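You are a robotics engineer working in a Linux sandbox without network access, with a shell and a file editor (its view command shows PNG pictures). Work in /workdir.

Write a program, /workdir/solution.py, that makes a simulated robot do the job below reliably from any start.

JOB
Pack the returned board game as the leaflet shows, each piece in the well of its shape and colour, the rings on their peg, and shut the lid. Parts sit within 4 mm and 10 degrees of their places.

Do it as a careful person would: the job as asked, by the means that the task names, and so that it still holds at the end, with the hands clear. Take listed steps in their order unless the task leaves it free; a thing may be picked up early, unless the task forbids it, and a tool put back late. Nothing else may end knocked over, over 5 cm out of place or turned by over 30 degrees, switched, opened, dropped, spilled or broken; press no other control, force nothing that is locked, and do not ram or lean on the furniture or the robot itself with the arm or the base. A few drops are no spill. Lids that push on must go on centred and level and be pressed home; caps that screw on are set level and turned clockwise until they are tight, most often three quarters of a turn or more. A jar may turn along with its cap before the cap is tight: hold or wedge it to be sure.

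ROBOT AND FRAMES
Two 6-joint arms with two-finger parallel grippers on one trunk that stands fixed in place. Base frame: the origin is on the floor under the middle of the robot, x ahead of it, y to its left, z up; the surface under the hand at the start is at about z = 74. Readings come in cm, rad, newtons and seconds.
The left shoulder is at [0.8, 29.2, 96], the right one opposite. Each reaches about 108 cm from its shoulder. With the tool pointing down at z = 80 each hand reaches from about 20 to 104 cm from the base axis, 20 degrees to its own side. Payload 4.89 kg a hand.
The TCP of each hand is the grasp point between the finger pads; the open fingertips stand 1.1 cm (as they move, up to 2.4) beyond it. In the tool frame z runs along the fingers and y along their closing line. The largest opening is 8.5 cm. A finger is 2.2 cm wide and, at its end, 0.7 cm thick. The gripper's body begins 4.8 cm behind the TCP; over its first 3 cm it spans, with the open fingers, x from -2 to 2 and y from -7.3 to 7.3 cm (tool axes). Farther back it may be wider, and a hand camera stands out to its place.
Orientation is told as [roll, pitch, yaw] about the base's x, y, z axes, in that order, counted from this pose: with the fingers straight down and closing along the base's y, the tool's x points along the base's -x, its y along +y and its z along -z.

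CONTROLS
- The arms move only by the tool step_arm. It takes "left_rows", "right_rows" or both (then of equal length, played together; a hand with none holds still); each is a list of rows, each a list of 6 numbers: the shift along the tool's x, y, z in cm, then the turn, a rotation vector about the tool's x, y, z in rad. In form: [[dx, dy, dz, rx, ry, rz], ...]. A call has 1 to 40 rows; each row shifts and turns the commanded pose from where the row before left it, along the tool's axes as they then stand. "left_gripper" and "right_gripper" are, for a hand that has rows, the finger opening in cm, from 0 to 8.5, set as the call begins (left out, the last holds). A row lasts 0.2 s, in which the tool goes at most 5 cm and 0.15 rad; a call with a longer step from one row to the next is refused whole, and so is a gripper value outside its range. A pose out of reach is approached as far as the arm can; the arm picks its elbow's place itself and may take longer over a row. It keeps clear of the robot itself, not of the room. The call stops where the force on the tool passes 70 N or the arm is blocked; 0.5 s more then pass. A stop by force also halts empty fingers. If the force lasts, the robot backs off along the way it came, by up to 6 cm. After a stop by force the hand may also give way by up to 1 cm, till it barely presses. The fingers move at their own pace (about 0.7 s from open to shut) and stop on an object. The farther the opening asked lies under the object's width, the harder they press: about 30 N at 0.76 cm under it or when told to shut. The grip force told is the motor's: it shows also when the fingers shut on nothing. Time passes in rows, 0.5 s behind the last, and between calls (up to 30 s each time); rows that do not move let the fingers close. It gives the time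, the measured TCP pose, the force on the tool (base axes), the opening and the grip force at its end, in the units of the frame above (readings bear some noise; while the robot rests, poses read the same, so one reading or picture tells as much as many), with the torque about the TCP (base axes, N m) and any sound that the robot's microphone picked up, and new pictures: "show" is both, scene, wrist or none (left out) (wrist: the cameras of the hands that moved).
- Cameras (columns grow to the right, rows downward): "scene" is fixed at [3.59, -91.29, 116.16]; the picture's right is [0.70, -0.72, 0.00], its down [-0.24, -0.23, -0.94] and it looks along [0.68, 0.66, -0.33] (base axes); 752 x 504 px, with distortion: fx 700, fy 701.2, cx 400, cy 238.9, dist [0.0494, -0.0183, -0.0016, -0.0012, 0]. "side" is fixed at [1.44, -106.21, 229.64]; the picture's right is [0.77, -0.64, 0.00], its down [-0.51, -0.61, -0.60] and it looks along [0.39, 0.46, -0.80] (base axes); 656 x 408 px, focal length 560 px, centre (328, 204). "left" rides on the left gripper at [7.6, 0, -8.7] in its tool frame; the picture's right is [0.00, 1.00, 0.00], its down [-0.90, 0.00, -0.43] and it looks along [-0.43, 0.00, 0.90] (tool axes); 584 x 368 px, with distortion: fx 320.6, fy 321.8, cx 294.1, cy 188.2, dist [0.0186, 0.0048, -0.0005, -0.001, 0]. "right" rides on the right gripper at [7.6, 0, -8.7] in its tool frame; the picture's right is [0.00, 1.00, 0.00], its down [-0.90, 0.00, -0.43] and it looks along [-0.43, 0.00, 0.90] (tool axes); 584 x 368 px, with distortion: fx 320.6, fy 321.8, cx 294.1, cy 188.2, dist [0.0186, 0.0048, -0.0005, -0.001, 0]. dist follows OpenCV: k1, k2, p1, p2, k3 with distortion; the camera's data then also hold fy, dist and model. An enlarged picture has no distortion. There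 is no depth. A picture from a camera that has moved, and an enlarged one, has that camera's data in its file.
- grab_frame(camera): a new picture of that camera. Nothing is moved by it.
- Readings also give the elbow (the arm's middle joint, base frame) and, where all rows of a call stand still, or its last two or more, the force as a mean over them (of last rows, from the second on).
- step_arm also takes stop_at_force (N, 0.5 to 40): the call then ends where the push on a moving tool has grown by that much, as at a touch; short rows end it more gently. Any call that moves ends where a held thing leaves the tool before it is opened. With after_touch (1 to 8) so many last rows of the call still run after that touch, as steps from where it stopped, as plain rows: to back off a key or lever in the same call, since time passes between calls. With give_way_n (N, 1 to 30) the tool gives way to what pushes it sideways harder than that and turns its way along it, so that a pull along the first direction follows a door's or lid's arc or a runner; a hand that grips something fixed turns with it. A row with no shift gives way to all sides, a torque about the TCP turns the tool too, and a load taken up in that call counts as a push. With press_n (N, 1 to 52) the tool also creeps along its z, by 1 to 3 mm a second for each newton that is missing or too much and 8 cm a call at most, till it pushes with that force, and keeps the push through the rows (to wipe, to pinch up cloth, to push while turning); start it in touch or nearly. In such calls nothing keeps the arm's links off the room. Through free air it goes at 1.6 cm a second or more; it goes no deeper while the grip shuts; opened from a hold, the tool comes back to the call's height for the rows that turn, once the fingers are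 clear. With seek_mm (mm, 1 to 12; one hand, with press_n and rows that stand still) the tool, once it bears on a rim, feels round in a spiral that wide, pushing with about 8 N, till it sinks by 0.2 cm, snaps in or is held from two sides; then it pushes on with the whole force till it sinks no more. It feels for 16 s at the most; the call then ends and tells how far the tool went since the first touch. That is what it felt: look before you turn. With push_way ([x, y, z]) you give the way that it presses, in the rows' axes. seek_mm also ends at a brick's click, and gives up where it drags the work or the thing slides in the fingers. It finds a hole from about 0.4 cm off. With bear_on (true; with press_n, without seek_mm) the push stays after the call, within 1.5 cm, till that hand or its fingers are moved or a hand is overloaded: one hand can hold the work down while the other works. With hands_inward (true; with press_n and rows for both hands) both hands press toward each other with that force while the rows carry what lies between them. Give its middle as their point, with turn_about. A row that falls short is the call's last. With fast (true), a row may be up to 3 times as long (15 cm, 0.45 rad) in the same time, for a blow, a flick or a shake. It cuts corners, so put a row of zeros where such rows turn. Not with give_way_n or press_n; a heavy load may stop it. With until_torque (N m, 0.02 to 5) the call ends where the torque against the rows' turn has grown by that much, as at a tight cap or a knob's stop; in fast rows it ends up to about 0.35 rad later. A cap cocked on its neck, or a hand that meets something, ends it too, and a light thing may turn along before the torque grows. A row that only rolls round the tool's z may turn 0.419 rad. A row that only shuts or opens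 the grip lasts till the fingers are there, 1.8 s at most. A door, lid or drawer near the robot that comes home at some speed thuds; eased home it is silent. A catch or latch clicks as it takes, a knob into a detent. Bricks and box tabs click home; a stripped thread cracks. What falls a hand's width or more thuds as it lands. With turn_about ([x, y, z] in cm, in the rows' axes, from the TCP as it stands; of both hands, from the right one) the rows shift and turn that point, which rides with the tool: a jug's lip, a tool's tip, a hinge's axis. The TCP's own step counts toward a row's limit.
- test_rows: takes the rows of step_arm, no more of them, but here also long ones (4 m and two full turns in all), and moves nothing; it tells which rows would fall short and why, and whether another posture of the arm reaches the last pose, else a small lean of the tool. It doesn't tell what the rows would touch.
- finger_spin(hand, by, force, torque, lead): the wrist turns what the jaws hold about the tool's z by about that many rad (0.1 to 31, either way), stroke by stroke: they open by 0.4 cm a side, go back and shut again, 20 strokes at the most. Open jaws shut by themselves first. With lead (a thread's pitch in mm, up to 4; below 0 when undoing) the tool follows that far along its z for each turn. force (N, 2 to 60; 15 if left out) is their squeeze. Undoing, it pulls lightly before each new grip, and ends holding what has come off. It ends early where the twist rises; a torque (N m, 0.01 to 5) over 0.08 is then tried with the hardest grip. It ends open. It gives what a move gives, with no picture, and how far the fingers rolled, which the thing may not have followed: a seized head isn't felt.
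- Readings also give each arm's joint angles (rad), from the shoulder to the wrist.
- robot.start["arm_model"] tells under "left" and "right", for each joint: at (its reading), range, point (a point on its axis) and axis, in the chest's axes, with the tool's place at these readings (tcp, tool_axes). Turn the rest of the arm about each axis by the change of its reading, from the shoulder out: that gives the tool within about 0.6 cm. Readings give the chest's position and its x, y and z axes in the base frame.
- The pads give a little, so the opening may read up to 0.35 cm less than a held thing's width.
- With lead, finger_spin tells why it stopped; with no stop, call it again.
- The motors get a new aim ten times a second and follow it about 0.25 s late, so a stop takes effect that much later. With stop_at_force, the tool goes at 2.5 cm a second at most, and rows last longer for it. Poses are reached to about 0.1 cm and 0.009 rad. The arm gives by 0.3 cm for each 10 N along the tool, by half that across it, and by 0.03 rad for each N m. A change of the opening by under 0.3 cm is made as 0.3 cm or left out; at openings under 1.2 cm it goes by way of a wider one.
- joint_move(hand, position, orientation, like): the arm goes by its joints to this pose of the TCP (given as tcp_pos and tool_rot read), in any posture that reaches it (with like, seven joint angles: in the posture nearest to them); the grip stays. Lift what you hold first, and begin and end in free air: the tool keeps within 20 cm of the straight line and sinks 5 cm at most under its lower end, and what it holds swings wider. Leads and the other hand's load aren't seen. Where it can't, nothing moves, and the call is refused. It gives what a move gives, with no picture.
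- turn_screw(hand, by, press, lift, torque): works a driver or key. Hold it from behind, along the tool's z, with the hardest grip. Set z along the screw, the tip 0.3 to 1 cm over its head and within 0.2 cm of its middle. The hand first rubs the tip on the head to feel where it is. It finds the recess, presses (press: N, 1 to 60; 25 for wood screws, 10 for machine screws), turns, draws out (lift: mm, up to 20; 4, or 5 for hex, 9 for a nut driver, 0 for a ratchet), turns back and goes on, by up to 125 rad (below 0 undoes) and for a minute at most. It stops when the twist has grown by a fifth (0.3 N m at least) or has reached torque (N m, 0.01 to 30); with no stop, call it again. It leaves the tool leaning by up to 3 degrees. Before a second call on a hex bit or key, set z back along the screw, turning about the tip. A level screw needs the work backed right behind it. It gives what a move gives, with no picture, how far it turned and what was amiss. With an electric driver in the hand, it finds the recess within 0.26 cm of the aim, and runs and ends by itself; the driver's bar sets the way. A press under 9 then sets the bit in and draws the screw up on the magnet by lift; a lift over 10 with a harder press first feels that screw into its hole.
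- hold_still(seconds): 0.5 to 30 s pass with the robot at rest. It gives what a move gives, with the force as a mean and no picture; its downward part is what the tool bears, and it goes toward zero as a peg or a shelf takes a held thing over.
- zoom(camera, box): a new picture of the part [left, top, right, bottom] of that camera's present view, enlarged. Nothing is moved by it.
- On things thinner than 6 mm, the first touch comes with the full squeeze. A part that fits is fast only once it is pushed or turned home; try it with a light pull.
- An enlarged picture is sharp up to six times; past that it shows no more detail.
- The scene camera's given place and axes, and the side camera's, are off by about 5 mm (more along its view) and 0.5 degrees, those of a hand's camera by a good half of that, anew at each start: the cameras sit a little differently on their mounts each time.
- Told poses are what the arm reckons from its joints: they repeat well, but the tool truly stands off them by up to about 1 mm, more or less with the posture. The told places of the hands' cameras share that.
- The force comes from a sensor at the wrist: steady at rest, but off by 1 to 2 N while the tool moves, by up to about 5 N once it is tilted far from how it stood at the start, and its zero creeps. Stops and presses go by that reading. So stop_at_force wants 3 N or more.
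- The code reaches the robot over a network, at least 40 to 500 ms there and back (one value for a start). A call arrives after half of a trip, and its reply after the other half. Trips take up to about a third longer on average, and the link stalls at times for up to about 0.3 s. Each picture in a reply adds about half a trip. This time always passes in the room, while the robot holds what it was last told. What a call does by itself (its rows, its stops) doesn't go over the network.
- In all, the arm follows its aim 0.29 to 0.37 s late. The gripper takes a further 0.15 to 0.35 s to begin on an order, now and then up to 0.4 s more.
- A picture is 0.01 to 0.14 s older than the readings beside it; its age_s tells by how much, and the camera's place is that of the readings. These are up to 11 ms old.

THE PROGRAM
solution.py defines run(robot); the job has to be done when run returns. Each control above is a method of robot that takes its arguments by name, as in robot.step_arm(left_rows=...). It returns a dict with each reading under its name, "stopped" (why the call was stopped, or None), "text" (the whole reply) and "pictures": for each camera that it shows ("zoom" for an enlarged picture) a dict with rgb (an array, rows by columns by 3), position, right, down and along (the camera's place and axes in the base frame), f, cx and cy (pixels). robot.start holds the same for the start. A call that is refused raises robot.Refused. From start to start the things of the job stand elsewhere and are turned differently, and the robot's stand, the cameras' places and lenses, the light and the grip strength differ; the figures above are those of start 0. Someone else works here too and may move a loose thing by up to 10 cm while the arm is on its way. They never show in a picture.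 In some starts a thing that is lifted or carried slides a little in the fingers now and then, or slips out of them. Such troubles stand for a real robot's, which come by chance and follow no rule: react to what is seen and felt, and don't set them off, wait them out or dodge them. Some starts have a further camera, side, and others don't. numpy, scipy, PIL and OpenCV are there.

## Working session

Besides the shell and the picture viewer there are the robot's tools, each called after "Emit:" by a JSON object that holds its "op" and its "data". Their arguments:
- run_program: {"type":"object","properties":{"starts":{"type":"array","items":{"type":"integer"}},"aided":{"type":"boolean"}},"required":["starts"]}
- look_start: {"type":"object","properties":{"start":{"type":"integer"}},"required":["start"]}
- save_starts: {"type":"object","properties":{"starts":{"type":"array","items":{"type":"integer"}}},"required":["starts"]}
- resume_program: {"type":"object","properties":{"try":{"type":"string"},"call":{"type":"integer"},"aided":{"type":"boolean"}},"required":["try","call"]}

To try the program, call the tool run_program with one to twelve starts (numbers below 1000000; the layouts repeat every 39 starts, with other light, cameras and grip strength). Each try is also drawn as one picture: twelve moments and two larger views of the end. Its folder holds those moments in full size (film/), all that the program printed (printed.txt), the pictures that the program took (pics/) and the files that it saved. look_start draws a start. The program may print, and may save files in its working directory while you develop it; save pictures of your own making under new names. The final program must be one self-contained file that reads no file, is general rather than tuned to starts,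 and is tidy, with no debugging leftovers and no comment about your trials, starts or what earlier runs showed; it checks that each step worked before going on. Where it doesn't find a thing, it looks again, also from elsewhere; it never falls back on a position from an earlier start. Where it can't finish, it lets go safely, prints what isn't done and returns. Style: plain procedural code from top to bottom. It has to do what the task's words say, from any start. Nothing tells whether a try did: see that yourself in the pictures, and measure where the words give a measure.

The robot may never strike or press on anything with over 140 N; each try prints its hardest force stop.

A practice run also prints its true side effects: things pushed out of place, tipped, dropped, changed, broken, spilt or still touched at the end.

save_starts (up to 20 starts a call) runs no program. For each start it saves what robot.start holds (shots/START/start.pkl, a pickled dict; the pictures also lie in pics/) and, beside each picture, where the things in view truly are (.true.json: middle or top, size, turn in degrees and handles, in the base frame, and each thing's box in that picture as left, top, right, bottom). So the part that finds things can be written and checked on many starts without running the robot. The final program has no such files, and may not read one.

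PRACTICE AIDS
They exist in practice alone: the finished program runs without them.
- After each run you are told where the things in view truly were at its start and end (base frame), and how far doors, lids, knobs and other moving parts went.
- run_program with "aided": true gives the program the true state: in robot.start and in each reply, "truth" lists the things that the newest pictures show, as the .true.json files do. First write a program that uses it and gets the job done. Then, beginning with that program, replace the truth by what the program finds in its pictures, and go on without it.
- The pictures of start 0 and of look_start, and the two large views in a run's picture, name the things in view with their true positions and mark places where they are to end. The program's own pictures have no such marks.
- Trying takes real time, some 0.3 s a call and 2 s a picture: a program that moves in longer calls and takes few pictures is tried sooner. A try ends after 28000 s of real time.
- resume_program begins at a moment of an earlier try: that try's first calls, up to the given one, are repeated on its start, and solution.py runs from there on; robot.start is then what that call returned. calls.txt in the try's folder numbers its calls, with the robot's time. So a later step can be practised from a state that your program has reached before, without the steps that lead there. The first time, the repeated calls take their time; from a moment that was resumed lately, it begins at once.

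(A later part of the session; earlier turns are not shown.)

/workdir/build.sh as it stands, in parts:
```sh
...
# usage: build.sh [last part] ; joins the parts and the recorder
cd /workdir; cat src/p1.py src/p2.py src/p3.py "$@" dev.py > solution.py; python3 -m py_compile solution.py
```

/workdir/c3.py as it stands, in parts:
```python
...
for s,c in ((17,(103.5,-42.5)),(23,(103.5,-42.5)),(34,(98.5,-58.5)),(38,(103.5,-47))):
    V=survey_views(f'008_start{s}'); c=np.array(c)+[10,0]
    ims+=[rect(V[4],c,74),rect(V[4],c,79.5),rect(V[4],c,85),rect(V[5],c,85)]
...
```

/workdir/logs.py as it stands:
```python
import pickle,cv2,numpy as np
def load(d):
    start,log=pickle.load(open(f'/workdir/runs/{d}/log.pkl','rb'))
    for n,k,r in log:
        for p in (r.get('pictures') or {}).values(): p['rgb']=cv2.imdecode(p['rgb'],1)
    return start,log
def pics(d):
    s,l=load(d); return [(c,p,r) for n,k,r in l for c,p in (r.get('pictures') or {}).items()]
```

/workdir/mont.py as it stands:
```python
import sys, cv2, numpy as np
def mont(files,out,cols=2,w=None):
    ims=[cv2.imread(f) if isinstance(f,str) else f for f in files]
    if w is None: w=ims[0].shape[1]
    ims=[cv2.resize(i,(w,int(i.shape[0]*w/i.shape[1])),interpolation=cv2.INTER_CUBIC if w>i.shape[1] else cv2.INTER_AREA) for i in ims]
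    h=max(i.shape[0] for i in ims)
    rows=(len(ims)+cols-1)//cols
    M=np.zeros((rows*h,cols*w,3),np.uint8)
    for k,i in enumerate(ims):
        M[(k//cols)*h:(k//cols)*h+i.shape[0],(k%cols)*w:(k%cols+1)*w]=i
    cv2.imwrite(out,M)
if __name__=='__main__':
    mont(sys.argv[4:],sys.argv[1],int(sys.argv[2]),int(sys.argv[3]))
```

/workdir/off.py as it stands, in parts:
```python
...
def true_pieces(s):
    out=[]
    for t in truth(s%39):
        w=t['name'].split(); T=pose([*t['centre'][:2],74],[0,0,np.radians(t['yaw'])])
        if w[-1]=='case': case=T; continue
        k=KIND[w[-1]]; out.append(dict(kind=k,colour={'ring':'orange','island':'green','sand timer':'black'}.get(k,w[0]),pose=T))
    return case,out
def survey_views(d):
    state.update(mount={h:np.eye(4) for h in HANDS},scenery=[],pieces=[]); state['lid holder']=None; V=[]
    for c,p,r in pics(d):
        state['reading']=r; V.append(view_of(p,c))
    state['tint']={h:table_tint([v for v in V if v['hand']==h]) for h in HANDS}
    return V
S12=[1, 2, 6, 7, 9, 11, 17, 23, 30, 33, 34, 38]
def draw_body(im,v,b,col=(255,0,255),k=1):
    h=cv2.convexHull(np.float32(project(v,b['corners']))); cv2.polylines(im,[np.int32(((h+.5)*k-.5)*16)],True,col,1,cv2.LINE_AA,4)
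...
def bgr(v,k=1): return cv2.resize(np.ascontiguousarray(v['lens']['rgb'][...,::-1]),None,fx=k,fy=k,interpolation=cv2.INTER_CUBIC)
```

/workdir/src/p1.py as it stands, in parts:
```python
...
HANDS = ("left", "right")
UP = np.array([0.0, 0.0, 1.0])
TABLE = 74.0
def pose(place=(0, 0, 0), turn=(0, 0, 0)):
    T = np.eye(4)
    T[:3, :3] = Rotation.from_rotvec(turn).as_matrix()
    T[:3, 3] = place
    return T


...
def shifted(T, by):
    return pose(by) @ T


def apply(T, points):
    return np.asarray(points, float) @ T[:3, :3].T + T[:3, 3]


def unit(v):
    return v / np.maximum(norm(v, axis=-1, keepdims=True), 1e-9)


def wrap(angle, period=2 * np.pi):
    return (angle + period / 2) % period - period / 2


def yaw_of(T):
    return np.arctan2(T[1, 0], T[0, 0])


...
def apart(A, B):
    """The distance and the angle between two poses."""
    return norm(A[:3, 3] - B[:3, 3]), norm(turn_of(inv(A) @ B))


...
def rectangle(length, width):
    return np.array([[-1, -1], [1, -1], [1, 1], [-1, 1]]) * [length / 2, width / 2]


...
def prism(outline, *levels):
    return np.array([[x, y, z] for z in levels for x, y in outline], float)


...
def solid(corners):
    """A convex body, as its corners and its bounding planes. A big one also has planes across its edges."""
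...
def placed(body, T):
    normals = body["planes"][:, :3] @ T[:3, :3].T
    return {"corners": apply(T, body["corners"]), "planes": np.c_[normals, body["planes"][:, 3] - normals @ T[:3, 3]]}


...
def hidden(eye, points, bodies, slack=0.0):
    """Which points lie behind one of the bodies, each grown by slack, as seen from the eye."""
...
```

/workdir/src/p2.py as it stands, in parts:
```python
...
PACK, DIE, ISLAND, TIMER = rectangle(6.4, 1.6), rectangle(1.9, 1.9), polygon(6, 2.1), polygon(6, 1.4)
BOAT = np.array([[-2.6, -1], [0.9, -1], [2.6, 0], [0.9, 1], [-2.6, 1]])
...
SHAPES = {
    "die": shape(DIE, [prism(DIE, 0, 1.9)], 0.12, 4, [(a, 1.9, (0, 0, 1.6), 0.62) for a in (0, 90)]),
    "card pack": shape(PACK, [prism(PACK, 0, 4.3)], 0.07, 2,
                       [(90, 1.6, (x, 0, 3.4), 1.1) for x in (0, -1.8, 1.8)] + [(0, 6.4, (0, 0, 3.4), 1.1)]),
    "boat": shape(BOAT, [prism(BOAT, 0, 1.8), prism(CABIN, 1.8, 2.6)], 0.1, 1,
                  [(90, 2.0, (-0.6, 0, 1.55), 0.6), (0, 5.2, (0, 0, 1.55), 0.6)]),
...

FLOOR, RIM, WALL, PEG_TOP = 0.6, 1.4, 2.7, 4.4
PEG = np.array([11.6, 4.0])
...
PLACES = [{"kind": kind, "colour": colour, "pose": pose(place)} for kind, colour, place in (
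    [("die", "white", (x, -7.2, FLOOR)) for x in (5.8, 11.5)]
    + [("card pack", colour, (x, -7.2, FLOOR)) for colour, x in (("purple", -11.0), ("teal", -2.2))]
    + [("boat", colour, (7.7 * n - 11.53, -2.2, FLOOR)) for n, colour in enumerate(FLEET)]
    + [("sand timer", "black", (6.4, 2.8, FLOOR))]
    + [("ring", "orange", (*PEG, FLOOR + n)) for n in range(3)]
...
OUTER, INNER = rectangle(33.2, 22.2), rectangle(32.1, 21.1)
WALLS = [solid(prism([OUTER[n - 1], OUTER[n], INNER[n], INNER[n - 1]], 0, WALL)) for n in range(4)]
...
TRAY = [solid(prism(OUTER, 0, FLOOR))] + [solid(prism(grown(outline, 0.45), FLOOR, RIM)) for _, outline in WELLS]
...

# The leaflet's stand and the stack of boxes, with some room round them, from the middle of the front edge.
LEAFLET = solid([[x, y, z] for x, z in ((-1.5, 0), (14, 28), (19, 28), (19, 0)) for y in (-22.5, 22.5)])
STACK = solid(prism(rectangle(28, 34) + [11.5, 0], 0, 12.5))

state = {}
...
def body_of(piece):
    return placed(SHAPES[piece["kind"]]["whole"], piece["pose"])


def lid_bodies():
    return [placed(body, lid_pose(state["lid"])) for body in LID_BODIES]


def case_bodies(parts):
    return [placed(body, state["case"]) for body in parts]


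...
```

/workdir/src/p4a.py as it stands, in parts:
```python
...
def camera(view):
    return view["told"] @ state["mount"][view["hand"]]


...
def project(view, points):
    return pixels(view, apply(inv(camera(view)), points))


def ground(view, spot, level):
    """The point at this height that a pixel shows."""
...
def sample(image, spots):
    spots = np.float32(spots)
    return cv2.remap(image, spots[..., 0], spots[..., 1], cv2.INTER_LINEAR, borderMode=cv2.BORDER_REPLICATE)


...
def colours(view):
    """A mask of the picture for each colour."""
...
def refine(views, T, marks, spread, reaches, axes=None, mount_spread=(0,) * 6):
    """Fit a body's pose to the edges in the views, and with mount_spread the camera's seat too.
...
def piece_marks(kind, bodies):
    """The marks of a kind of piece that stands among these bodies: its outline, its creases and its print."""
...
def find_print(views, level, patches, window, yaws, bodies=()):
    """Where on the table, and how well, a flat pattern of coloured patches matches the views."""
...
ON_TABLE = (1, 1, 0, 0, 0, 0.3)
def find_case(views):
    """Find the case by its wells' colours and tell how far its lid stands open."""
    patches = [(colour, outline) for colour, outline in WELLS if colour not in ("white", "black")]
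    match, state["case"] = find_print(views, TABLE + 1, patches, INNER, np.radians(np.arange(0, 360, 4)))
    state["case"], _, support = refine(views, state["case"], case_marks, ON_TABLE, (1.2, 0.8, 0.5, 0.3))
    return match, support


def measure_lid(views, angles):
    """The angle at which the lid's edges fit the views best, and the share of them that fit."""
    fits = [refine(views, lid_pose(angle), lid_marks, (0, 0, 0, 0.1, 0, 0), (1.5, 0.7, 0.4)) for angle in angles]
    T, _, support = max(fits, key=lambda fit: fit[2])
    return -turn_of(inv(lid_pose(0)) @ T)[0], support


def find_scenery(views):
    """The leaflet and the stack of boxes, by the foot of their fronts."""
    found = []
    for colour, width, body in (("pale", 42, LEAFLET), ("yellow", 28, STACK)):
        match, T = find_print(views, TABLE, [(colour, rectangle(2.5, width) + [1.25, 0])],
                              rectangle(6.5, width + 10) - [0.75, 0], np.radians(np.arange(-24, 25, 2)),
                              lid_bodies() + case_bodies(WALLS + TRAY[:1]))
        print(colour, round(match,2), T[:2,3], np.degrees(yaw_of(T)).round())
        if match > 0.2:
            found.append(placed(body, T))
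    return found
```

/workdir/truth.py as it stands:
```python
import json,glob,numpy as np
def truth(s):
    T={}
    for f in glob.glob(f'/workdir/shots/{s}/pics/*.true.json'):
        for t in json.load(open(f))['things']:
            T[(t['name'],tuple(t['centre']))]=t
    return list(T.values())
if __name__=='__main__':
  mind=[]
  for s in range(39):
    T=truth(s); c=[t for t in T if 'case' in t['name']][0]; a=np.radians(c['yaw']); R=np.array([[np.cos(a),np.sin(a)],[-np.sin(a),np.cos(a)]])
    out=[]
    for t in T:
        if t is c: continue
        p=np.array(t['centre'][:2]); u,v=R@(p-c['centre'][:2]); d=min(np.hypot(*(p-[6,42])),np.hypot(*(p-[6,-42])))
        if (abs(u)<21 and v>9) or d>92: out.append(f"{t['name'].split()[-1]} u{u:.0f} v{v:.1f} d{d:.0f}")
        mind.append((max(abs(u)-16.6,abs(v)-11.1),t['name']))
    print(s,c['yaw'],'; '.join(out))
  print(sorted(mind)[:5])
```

View /workdir/v/a.png

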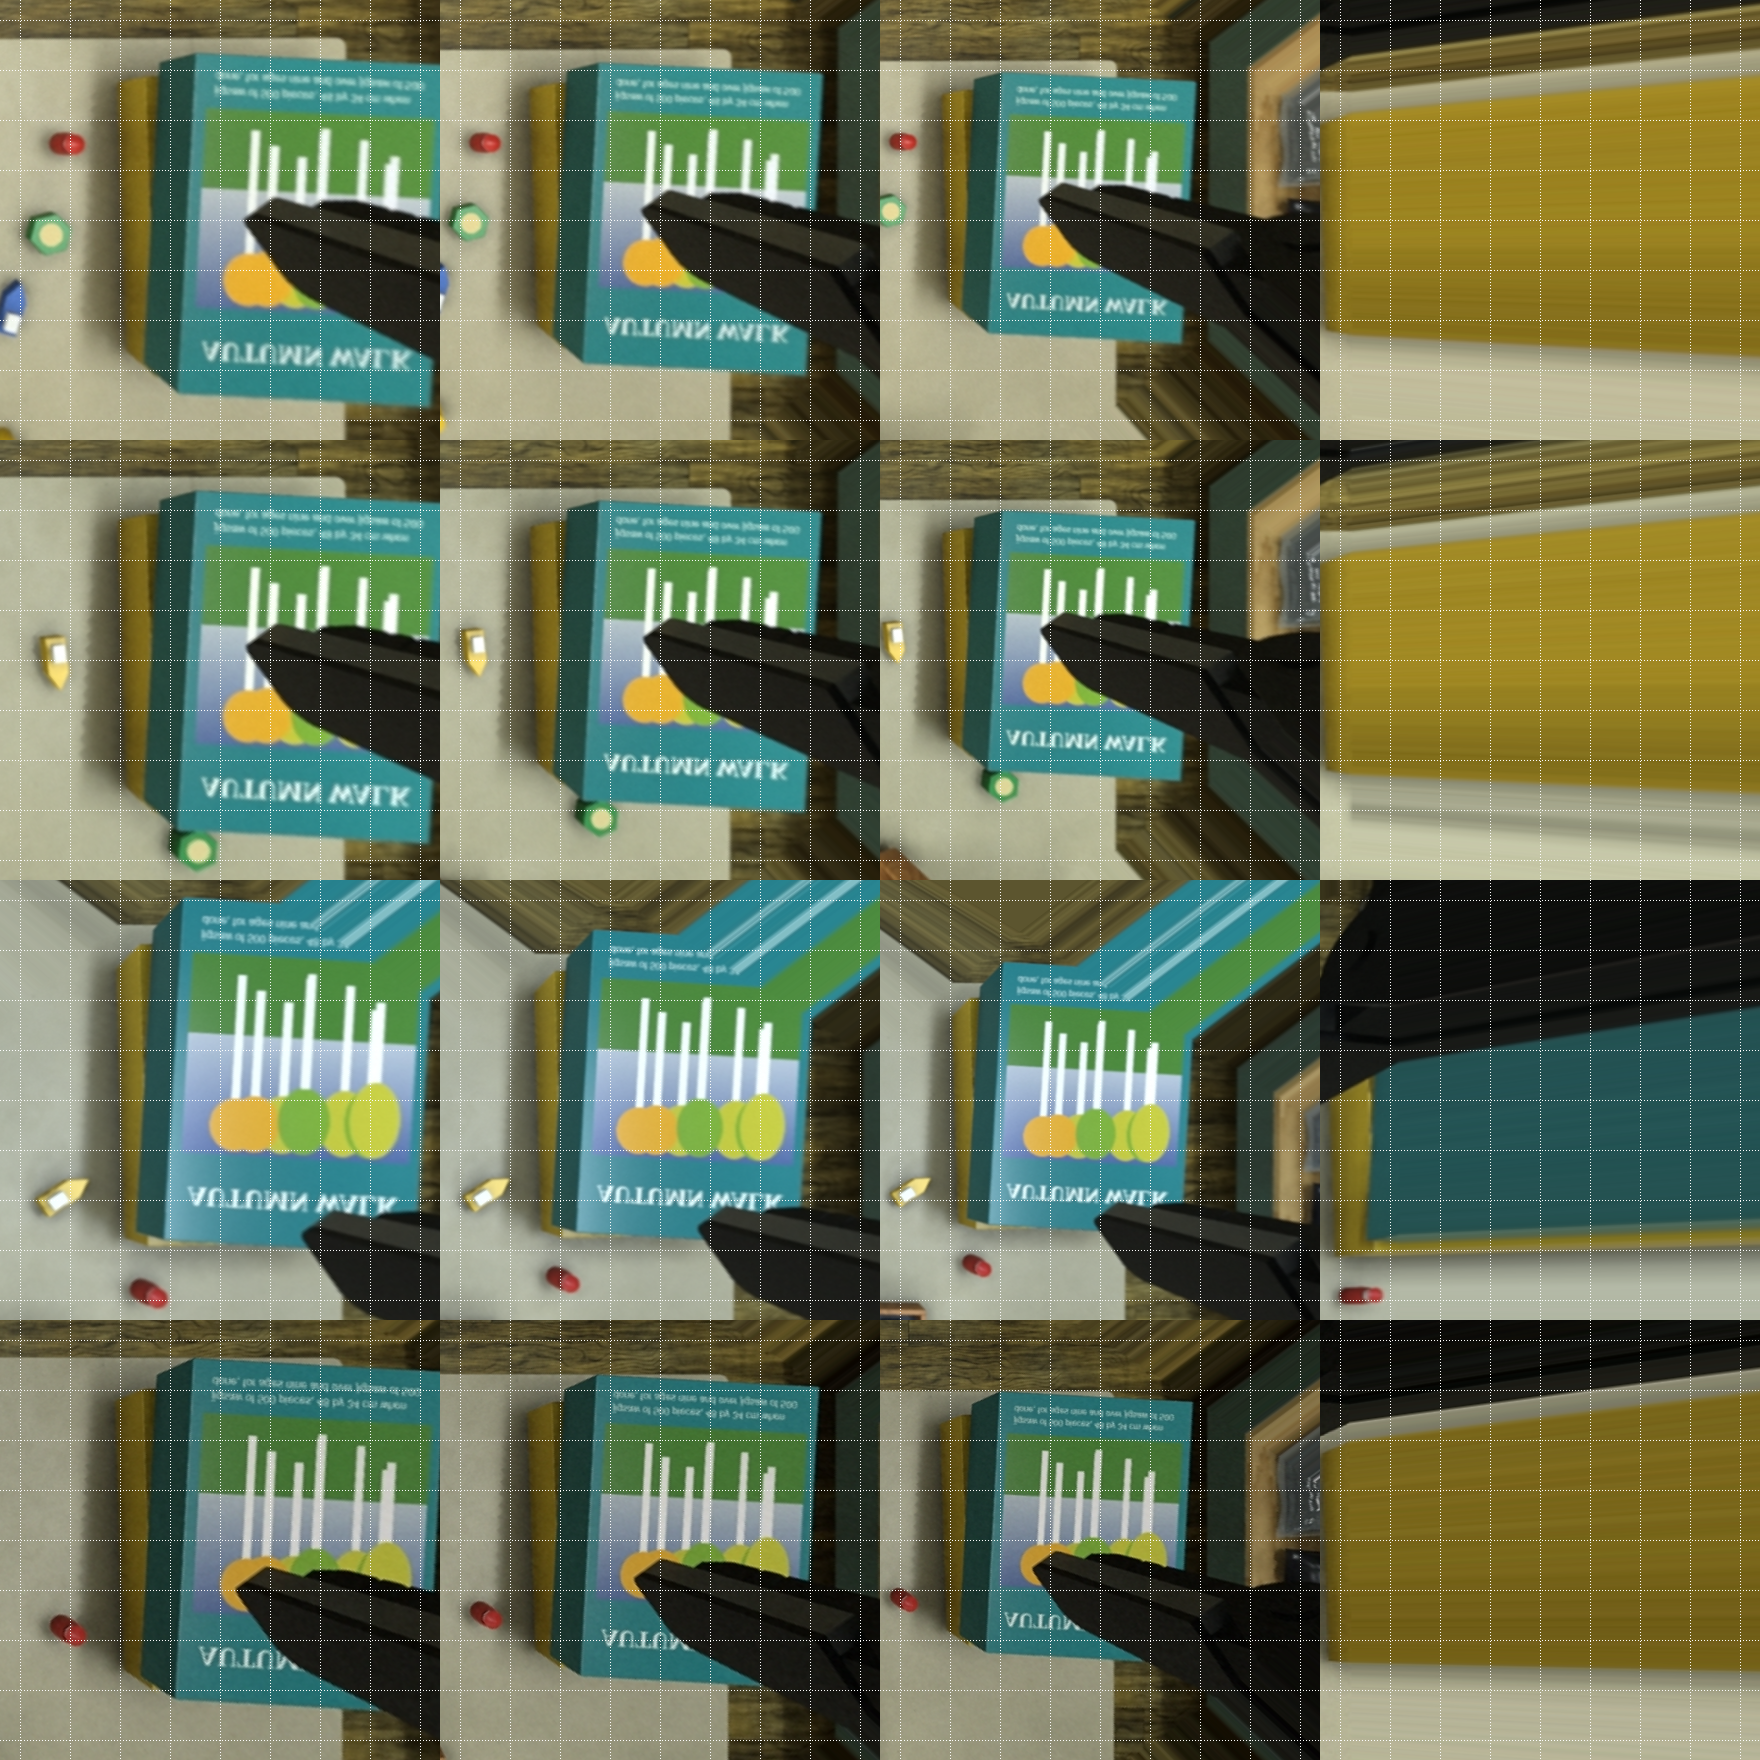

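```bash
cd /workdir; python3 - <<'E'
s=open('src/p4a.py').read()
a=s.index('def find_scenery')
s=s[:a]+'''def find_scenery(views):
    """The leaflet by its white foot, and the stack of boxes by the print on top."""
    foot = [("pale", rectangle(2.5, 42) + [1.25, 0])]
    top = [("teal", rectangle(20, 6) + [0, 10.3]), ("teal", rectangle(20, 4) - [0, 11.3]),
           ("green", rectangle(18.4, 6.4) - [0, 5.8])]
    found = []
    for body, level, patches, window in ((LEAFLET, 0, foot, rectangle(6.5, 52) - [0.75, 0]),
                                         (STACK, 10, top, rectangle(26, 33))):
        match, T = find_print(views, TABLE + level, patches, window, np.radians(np.arange(-30, 31, 2)),
                              lid_bodies() + case_bodies(WALLS + TRAY[:1]))
        if match > 0.35:
            found.append(placed(body, T))
    return found


def calibrate(hand, views):
    """Find how this hand's camera truly sits, from its views of the case."""
    case, seat, support = refine(views, state["case"], case_marks, ON_TABLE, (0.8, 0.5, 0.3, 0.2, 0.15),
                                 mount_spread=(0.1, 0.1, 0.1, 0.002, 0.002, 0.002))
    if support > 0.4:
        state["case"], state["mount"][hand] = case, state["mount"][hand] @ seat
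    return support


def rest_poses(kind, fallen):
    """The ways in which a piece can lie on a level surface, round the origin."""
    form = SHAPES[kind]
    turns = [((0, 0, 0), form["ways"])]
    if fallen and kind != "die":
        turns += [((np.pi / 2, 0, 0), 1), ((-np.pi / 2, 0, 0), 1), ((np.pi, 0, 0), form["ways"])][:form["tumbles"]]
    poses = []
    for turn, ways in turns:
        T = pose(turn=turn)
        T = shifted(T, -apply(T, form["middle"]) * [1, 1, 0] - UP * apply(T, form["whole"]["corners"])[:, 2].min())
        poses += [pose(turn=yaw * UP) @ T for yaw in np.arange(0, 2 * np.pi / ways - 0.01, np.pi / 12)]
    return poses


def outline_of(view, corners):
    return cv2.convexHull(np.float32(project(view, corners)))


def overlap(a, b):
    shared = cv2.intersectConvexConvex(a, b)[0]
    return shared / max(cv2.contourArea(a) + cv2.contourArea(b) - shared, 1)


def match_blob(view, blob, kind, levels, fallen):
    """The pose in which this kind of piece explains a patch of colour best, and how well."""
    form = SHAPES[kind]
    moments = cv2.moments(blob)
    centre = np.array([moments["m10"], moments["m01"]]) / moments["m00"]
    trials = []
    for level, T, coloured in itertools.product(levels, rest_poses(kind, fallen), form["coloured"]):
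        height = apply(T, coloured).mean(0)[2]
        start = ground(view, centre, level + height)
        T = shifted(T, start - UP * height)
        own = cv2.moments(outline_of(view, apply(T, coloured)))
        if not 0.5 < moments["m00"] / max(own["m00"], 1) < 1.8:
            continue
        T = shifted(T, start - ground(view, np.array([own["m10"], own["m01"]]) / own["m00"], level + height))
        trials.append((overlap(blob, outline_of(view, apply(T, coloured))), T, coloured))
    best = 0, None
    for fit, T, coloured in sorted(trials, key=lambda trial: -trial[0])[:4 if form["ways"] < 4 or fallen else 2]:
        if fit > 0.55:
            T, _, support = refine([view], T, piece_marks(kind, lid_bodies() + case_bodies(WALLS)),
                                   (0.3, 0.3, 0, 0, 0, 0.15), (0.5, 0.3, 0.2), pose(apply(T, form["middle"])))
            best = max(best, (support * overlap(blob, outline_of(view, apply(T, coloured))), T), key=lambda pair: pair[0])
    return best


def sightings(view, colour, fallen=False):
    """The loose pieces of this colour that the view shows."""
    eye = camera(view)[:3, 3]
    mask = np.uint8(colours(view)[colour])
    covers = view["screens"][:4] + (case_bodies(WALLS) + lid_bodies() if colour in ("orange", "black") else [])
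    for body in covers:
        if apply(inv(camera(view)), body["corners"])[:, 2].min() > 0.5:
            corners = np.int32(outline_of(view, body["corners"]).clip(-9999, 9999))
            cv2.fillConvexPoly(mask, corners, 0)
            cv2.polylines(mask, [corners], True, 0, 3)
    gap = int(0.8 * view["lens"]["f"] / (eye[2] - TABLE)) | 1
    mask = cv2.morphologyEx(mask, cv2.MORPH_OPEN, np.ones((2, 2)))
    mask = cv2.morphologyEx(mask, cv2.MORPH_CLOSE, cv2.getStructuringElement(cv2.MORPH_ELLIPSE, (gap, gap)))
    found = []
    for contour in cv2.findContours(mask, cv2.RETR_EXTERNAL, cv2.CHAIN_APPROX_SIMPLE)[0]:
        blob = np.float32(cv2.convexHull(contour))
        spot = ground(view, blob[:, 0].mean(0), TABLE + 1)
        scale = view["lens"]["f"] / norm(spot - eye)
        if (scale < 4 or not 1.5 < cv2.contourArea(blob) / scale ** 2 < 45
                or hidden(eye, spot[None], state["scenery"] + lid_bodies(), -1.5)[0]
                or (abs(apply(inv(state["case"]), spot)[:2]) < OUTER[2]).all()):
            continue
        around = blob[:, 0] + unit(blob[:, 0] - blob[:, 0].mean(0)) * 0.7 * scale
        if sample(np.float32(colours(view)["table"]), around[None]).mean() < 0.3:
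            continue
        kinds = sorted({place["kind"] for place in PLACES if place["colour"] == colour})
        (score, T), kind = max(((match_blob(view, blob, kind, [TABLE], fallen), kind) for kind in kinds),
                               key=lambda pair: pair[0][0])
        if score > 0.3:
            found.append({"kind": kind, "colour": colour, "pose": T, "score": score, "place": None, "scale": scale})
    return found


'''
open('src/p4a.py','w').write(s)
s=open('src/p2.py').read()
s=s.replace('''STACK = solid(prism(rectangle(28, 34) + [11.5, 0], 0, 12.5))''','''STACK = solid(prism(rectangle(24, 30.5), 0, 11.5))''')
s=s.replace('''# The leaflet's stand and the stack of boxes, with some room round them, from the middle of the front edge.''','''# The leaflet's stand, from the middle of its foot, and the stack of boxes; both with some room round them.''')
s=s.replace('''FLOOR, RIM, WALL, PEG_TOP =''','''for k,f in SHAPES.items():
    f["coloured"]=[f["whole"]["corners"]]; f["tumbles"]=3
SHAPES["die"]["coloured"].append(prism(DIE,1.9))
SHAPES["boat"]["coloured"]=[prism(BOAT,0,1.8)]

FLOOR, RIM, WALL, PEG_TOP =''')
open('src/p2.py','w').write(s)
E
cat > c2.py <<'E'
exec(open('off.py').read())
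ims=[]
for s in S12:
    V=survey_views(f'008_start{s}'); C,P=true_pieces(s); state['lid']=np.radians(115)
    m=find_case(V); c=[calibrate(h,[v for v in V if v['hand']==h]) for h in HANDS]; a=measure_lid(V,np.radians([90,98,106,114,122,130]))
    state['scenery']=find_scenery(V)
    print(s,np.round(c,2),(state['case']-C)[:2,3],np.degrees(wrap(yaw_of(state['case'])-yaw_of(C))).round(1),'lid',np.degrees(a[0]).round(1),round(a[1],2),len(state['scenery']),state['mount']['left'][:3,3],state['mount']['right'][:3,3])
    t=time.time(); best={}; bad=[]; bea={}
    for i,v in enumerate(V):
        F=[p for c in {p['colour'] for p in PLACES} for p in sightings(v,c)]
        im=bgr(v)
        for p in F:
            draw_body(im,v,body_of(p))
            m=[j for j,q in enumerate(P) if q['kind']==p['kind'] and q['colour']==p['colour'] and apart(p['pose'],q['pose'])[0]<1.5]
            if m:
                q=P[m[0]]; e=abs(np.degrees(wrap(yaw_of(p['pose'])-yaw_of(q['pose']),2*np.pi/SHAPES[p['kind']]['ways'])))
                best.setdefault(m[0],[]).append((round(p['score'],2),round(apart(p['pose'],q['pose'])[0],2),round(e)))
                if e>12: bad.append((i,'yaw',p['kind'],round(p['score'],2),round(e)))
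            elif p['kind']=='beacon': bea.setdefault(p['colour'],[]).append(np.r_[p['pose'][:2,3].round(),p['score']].round(2).tolist())
            else: bad.append((i,p['kind'],p['colour'],p['pose'][:2,3].round().tolist(),round(p['score'],2)))
        for b in state['scenery']: draw_body(im,v,b)
        if s in map(int,sys.argv[1:]): ims.append(im)
    B=np.array([max(l) for l in best.values()])
    print('  t %.1f'%(time.time()-t),'missed',[(q['kind'],q['pose'][:2,3].round().tolist()) for j,q in enumerate(P) if j not in best],'minscore',B[:,0].min(),'maxerr',B[:,1:].max(0),'bad',str(bad).replace('np.float64',''))
    print('  ',{k:(len(l),np.ptp(l,axis=0)[:2].max(),max(x[2] for x in l)) for k,l in bea.items()}.__repr__().replace('np.float64',''))
if ims: mont(ims,'v/a.png',3)
E
python3 c2.py 7 34
```

```text
1 [0.99 0.96] [-0.01 -0.08] 0.2 lid 114.1 0.42 2 [-0.    0.06 -0.16] [ 0.12 -0.09  0.03]
  t 1.6 missed [] minscore 0.63 maxerr [0.55 7.  ] bad [(0, 'boat', 'yellow', [49.0, 39.0], (0.34)), (0, 'boat', 'yellow', [49.0, -12.0], (0.33)), (2, 'die', 'white', [67.0, 23.0], (0.33)), (3, 'boat', 'green', [92.0, -49.0], (0.32))]
   {'blue': (3, (1.0), 0.75), 'yellow': (4, (0.0), 0.85), 'green': (5, (52.0), 0.82), 'red': (3, (0.0), 0.75)}
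2 [0.97 0.96] [ 0.2  -0.21] 0.0 lid 114.9 0.57 2 [ 0.09  0.03 -0.08] [ 0.    0.08 -0.23]
  t 1.4 missed [('sand timer', [72.0, -18.0])] minscore 0.53 maxerr [0.45 4.  ] bad [(3, 'boat', 'green', [80.0, -51.0], (0.3))]
   {'blue': (4, (0.0), 0.84), 'green': (3, (0.0), 0.8), 'yellow': (2, (17.0), 0.77), 'red': (2, (1.0), 0.72)}
6 [1.   0.99] [ 0.01 -0.06] 0.1 lid 115.7 0.54 2 [ 0.06 -0.08 -0.14] [-0.01 -0.07 -0.39]
  t 1.4 missed [] minscore 0.52 maxerr [0.35 3.  ] bad []
   {'yellow': (3, (0.0), 0.81), 'red': (3, (1.0), 0.69), 'blue': (3, (0.0), 0.82)}
7 [1.   0.98] [-0.15 -0.07] 0.2 lid 115.1 0.78 2 [0.02 0.   0.1 ] [ 0.33 -0.11  0.23]
  t 1.6 missed [('ring', [91.0, 7.0])] minscore 0.54 maxerr [ 0.31 12.  ] bad [(1, 'die', 'white', [64.0, 25.0], (0.37))]
   {'blue': (3, (1.0), 0.75), 'yellow': (5, (17.0), 0.8), 'green': (5, (62.0), 0.83)}
9 [0.92 0.98] [ 0.27 -0.03] 0.2 lid 114.6 0.6 2 [ 0.06  0.1  -0.11] [ 0.    0.12 -0.35]
  t 1.5 missed [] minscore 0.64 maxerr [0.61 7.  ] bad [(3, 'card pack', 'teal', [69.0, -42.0], (0.51)), (4, 'ring', 'orange', [73.0, -21.0], (0.43)), (5, 'yaw', 'card pack', (0.43), 17)]
   {'blue': (3, (1.0), 0.76), 'yellow': (3, (0.0), 0.76), 'green': (3, (0.0), 0.8), 'red': (1, (0.0), 0.71)}
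11 [1.   0.97] [-0.1  -0.07] -0.3 lid 114.7 0.82 1 [ 0.    0.02 -0.06] [ 0.07 -0.12  0.27]
  t 1.7 missed [] minscore 0.64 maxerr [0.25 6.  ] bad [(0, 'yaw', 'card pack', (0.46), 12), (1, 'yaw', 'boat', (0.4), 171), (2, 'die', 'white', [70.0, -4.0], (0.32))]
   {'blue': (4, (0.0), 0.73), 'yellow': (4, (0.0), 0.82), 'green': (4, (60.0), 0.8), 'red': (2, (0.0), 0.73)}
17 [1.   0.98] [ 0.01 -0.01] 0.2 lid 114.9 0.71 2 [0.07 0.1  0.44] [ 0.07 -0.03  0.13]
  t 1.7 missed [('ring', [87.0, -2.0]), ('sand timer', [69.0, -21.0])] minscore 0.49 maxerr [0.34 4.  ] bad [(2, 'boat', 'yellow', [54.0, 20.0], (0.32)), (3, 'boat', 'green', [66.0, -39.0], (0.33)), (5, 'boat', 'yellow', [103.0, -61.0], (0.33))]
   {'blue': (4, (1.0), 0.82), 'green': (4, (0.0), 0.78), 'yellow': (3, (1.0), 0.78), 'red': (2, (0.0), 0.69)}
23 [0.99 0.99] [ 0.06 -0.07] -0.2 lid 115.1 0.54 2 [-0.21  0.02  0.04] [0.21 0.1  0.11]
  t 1.9 missed [('island', [110.0, -24.0]), ('sand timer', [70.0, -26.0])] minscore 0.39 maxerr [0.29 8.  ] bad [(0, 'boat', 'red', [77.0, -41.0], (0.36)), (3, 'boat', 'yellow', [107.0, -30.0], (0.45)), (3, 'boat', 'yellow', [54.0, -7.0], (0.33))]
   {'yellow': (4, (1.0), 0.85), 'green': (4, (0.0), 0.82), 'blue': (1, (0.0), 0.6), 'red': (3, (0.0), 0.77)}
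30 [1.   0.99] [-0.06 -0.09] 0.0 lid 114.8 0.72 2 [ 0.   -0.15 -0.06] [-0.03  0.18 -0.11]
  t 1.3 missed [('boat', [91.0, -4.0]), ('sand timer', [67.0, -34.0])] minscore 0.64 maxerr [0.2 6. ] bad [(3, 'boat', 'green', [76.0, -47.0], (0.47))]
   {'blue': (4, (0.0), 0.79), 'yellow': (3, (1.0), 0.81), 'red': (3, (0.0), 0.74), 'green': (2, (0.0), 0.76)}
33 [1.   0.98] [0.14 0.08] 0.0 lid 113.9 0.94 1 [-0.03 -0.14  0.16] [0.13 0.02 0.13]
  t 1.8 missed [('sand timer', [87.0, -32.0])] minscore 0.54 maxerr [ 0.25 15.  ] bad [(0, 'die', 'white', [72.0, 31.0], (0.36)), (0, 'boat', 'green', [83.0, -38.0], (0.4)), (3, 'die', 'white', [72.0, 31.0], (0.34)), (4, 'yaw', 'island', (0.61), 15)]
   {'red': (4, (1.0), 0.69), 'green': (4, (0.0), 0.79), 'blue': (1, (0.0), 0.74), 'yellow': (1, (0.0), 0.77)}
34 [0.92 0.95] [-0.13 -0.02] 0.1 lid 114.4 0.59 2 [-0.    0.09 -0.26] [0.24 0.2  0.36]
  t 1.6 missed [] minscore 0.56 maxerr [0.48 6.  ] bad [(0, 'boat', 'yellow', [48.0, -15.0], (0.34)), (1, 'boat', 'yellow', [65.0, 47.0], (0.33))]
   {'blue': (3, (0.0), 0.78), 'green': (4, (56.0), 0.83), 'yellow': (3, (0.0), 0.76), 'red': (2, (0.0), 0.7)}
38 [0.94 0.98] [-0.13 -0.04] -0.4 lid 114.5 0.7 2 [ 0.11  0.05 -0.03] [-0.09 -0.06  0.13]
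  t 1.9 missed [('sand timer', [82.0, -29.0])] minscore 0.5 maxerr [0.21 7.  ] bad [(1, 'die', 'white', [59.0, 21.0], (0.45))]
   {'blue': (4, (0.0), 0.78), 'green': (3, (0.0), 0.78), 'yellow': (3, (0.0), 0.79), 'red': (2, (0.0), 0.76)}
```

View /workdir/v/a.png

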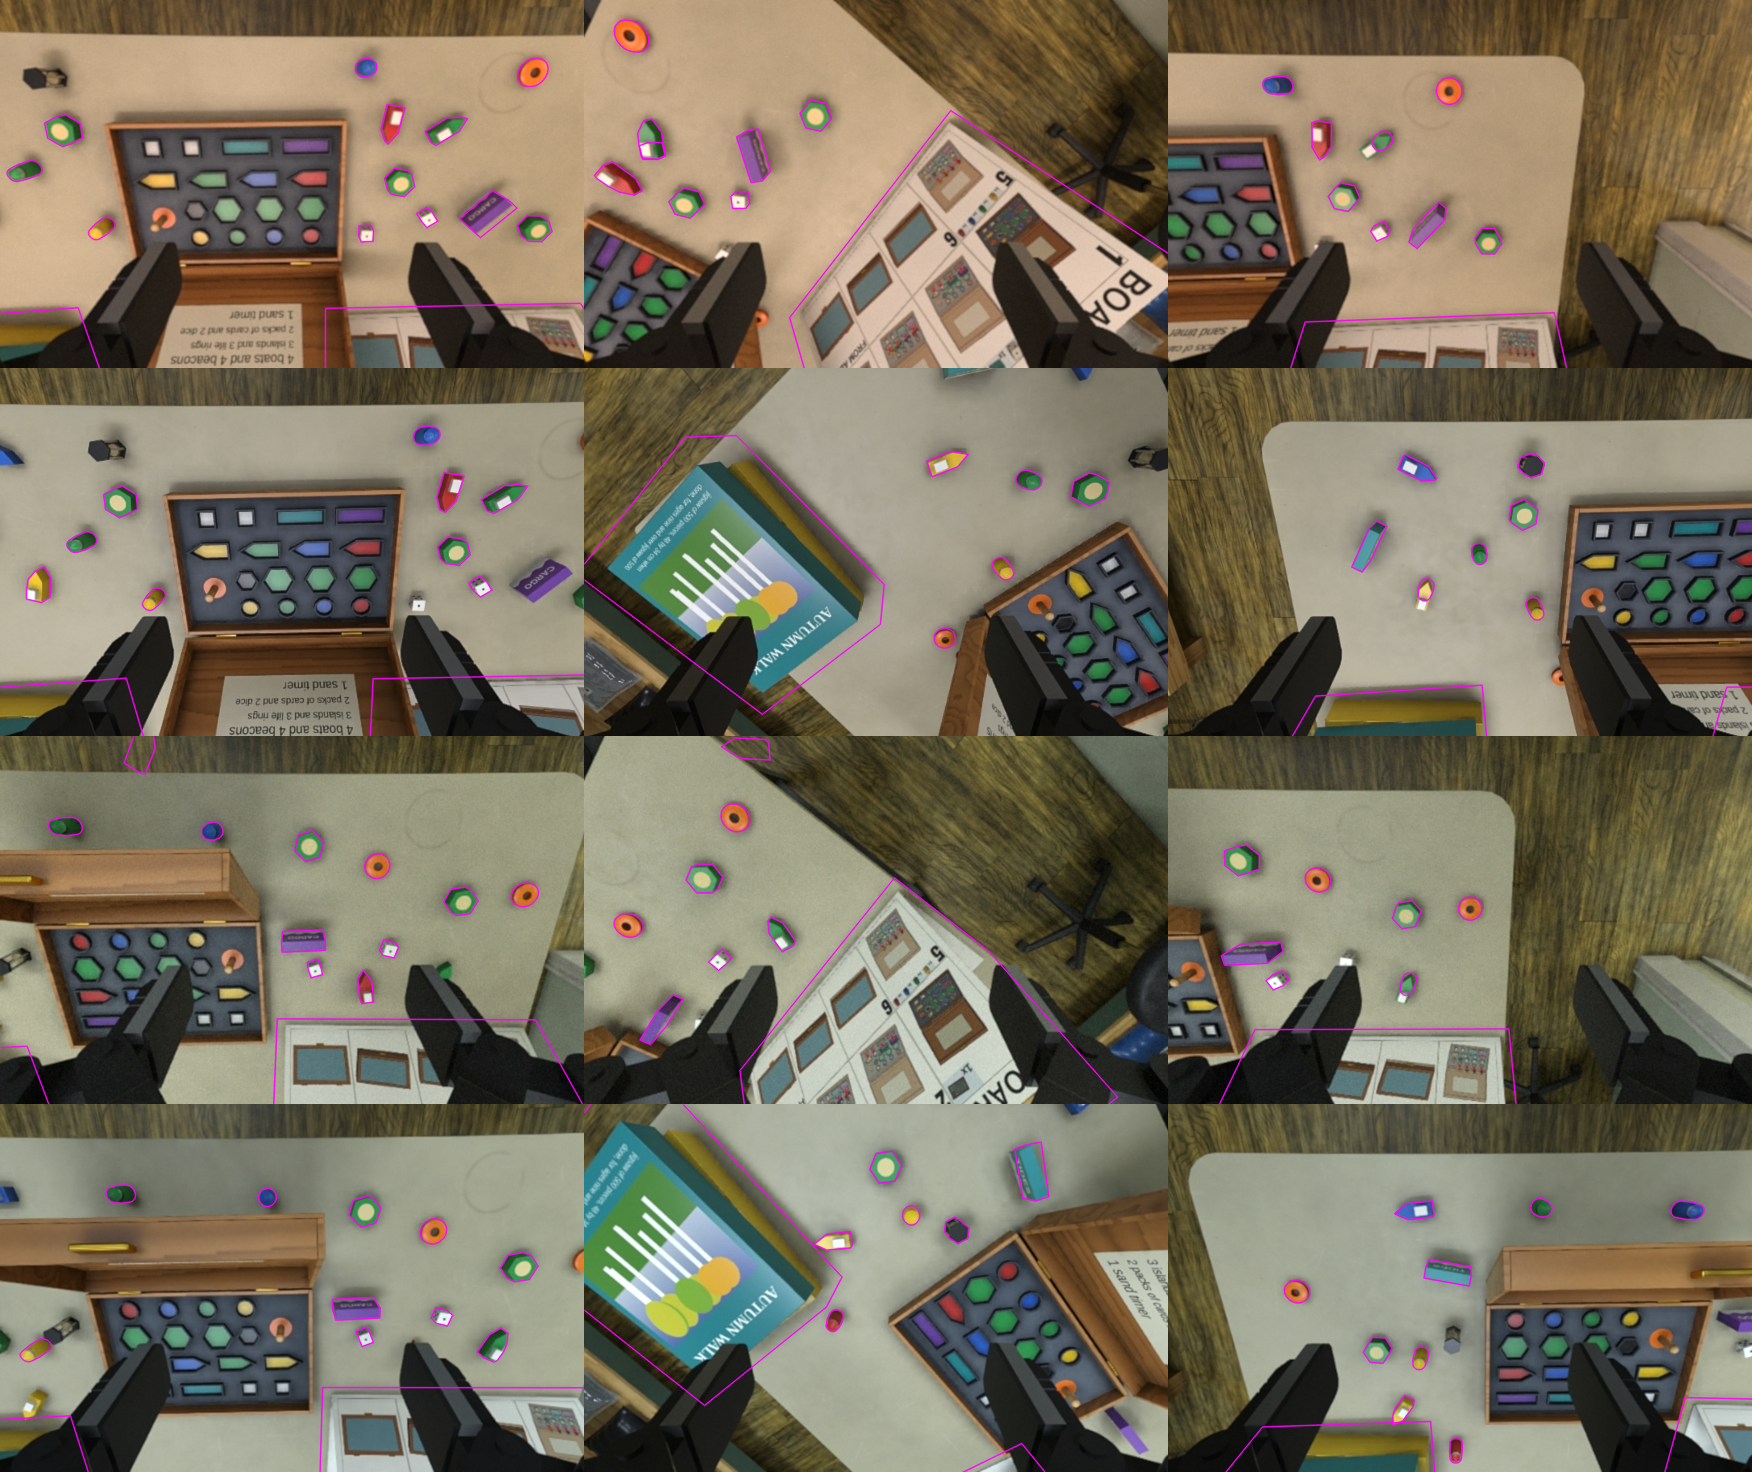

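```bash
cd /workdir; cat > c3.py <<'E'
exec(open('off.py').read())
ims=[]
COL=dict(red=(0,0,255),orange=(0,128,255),yellow=(0,255,255),green=(0,200,0),teal=(200,200,0),blue=(255,0,0),purple=(200,0,150),table=(130,170,180),white=(255,255,255),black=(0,0,0))
def paint(v):
    im=np.full(v['rgb'].shape,90,np.uint8); im[...,2]=60
    for k,c in COL.items(): im[colours(v)[k]]=c
    return im
for s in (17,23,30,33,9,2):
    V=survey_views(f'008_start{s}'); C,P=true_pieces(s)
    for kind,col in (('sand timer','black'),('card pack','teal')):
        p=[q for q in P if q['kind']==kind and q['colour']==col][0]
        for v in V[3:]:
            u=project(v,apply(p['pose'],[0,0,2])); f=lambda im: cv2.resize(cv2.getRectSubPix(im,(64,64),tuple(u)),None,fx=2.25,fy=2.25,interpolation=cv2.INTER_NEAREST)
            ims.append(np.hstack([f(bgr(v)),f(paint(v))]))
mont(ims,'v/a.png',6)
E
python3 c3.py
```

```text
(no output)
```

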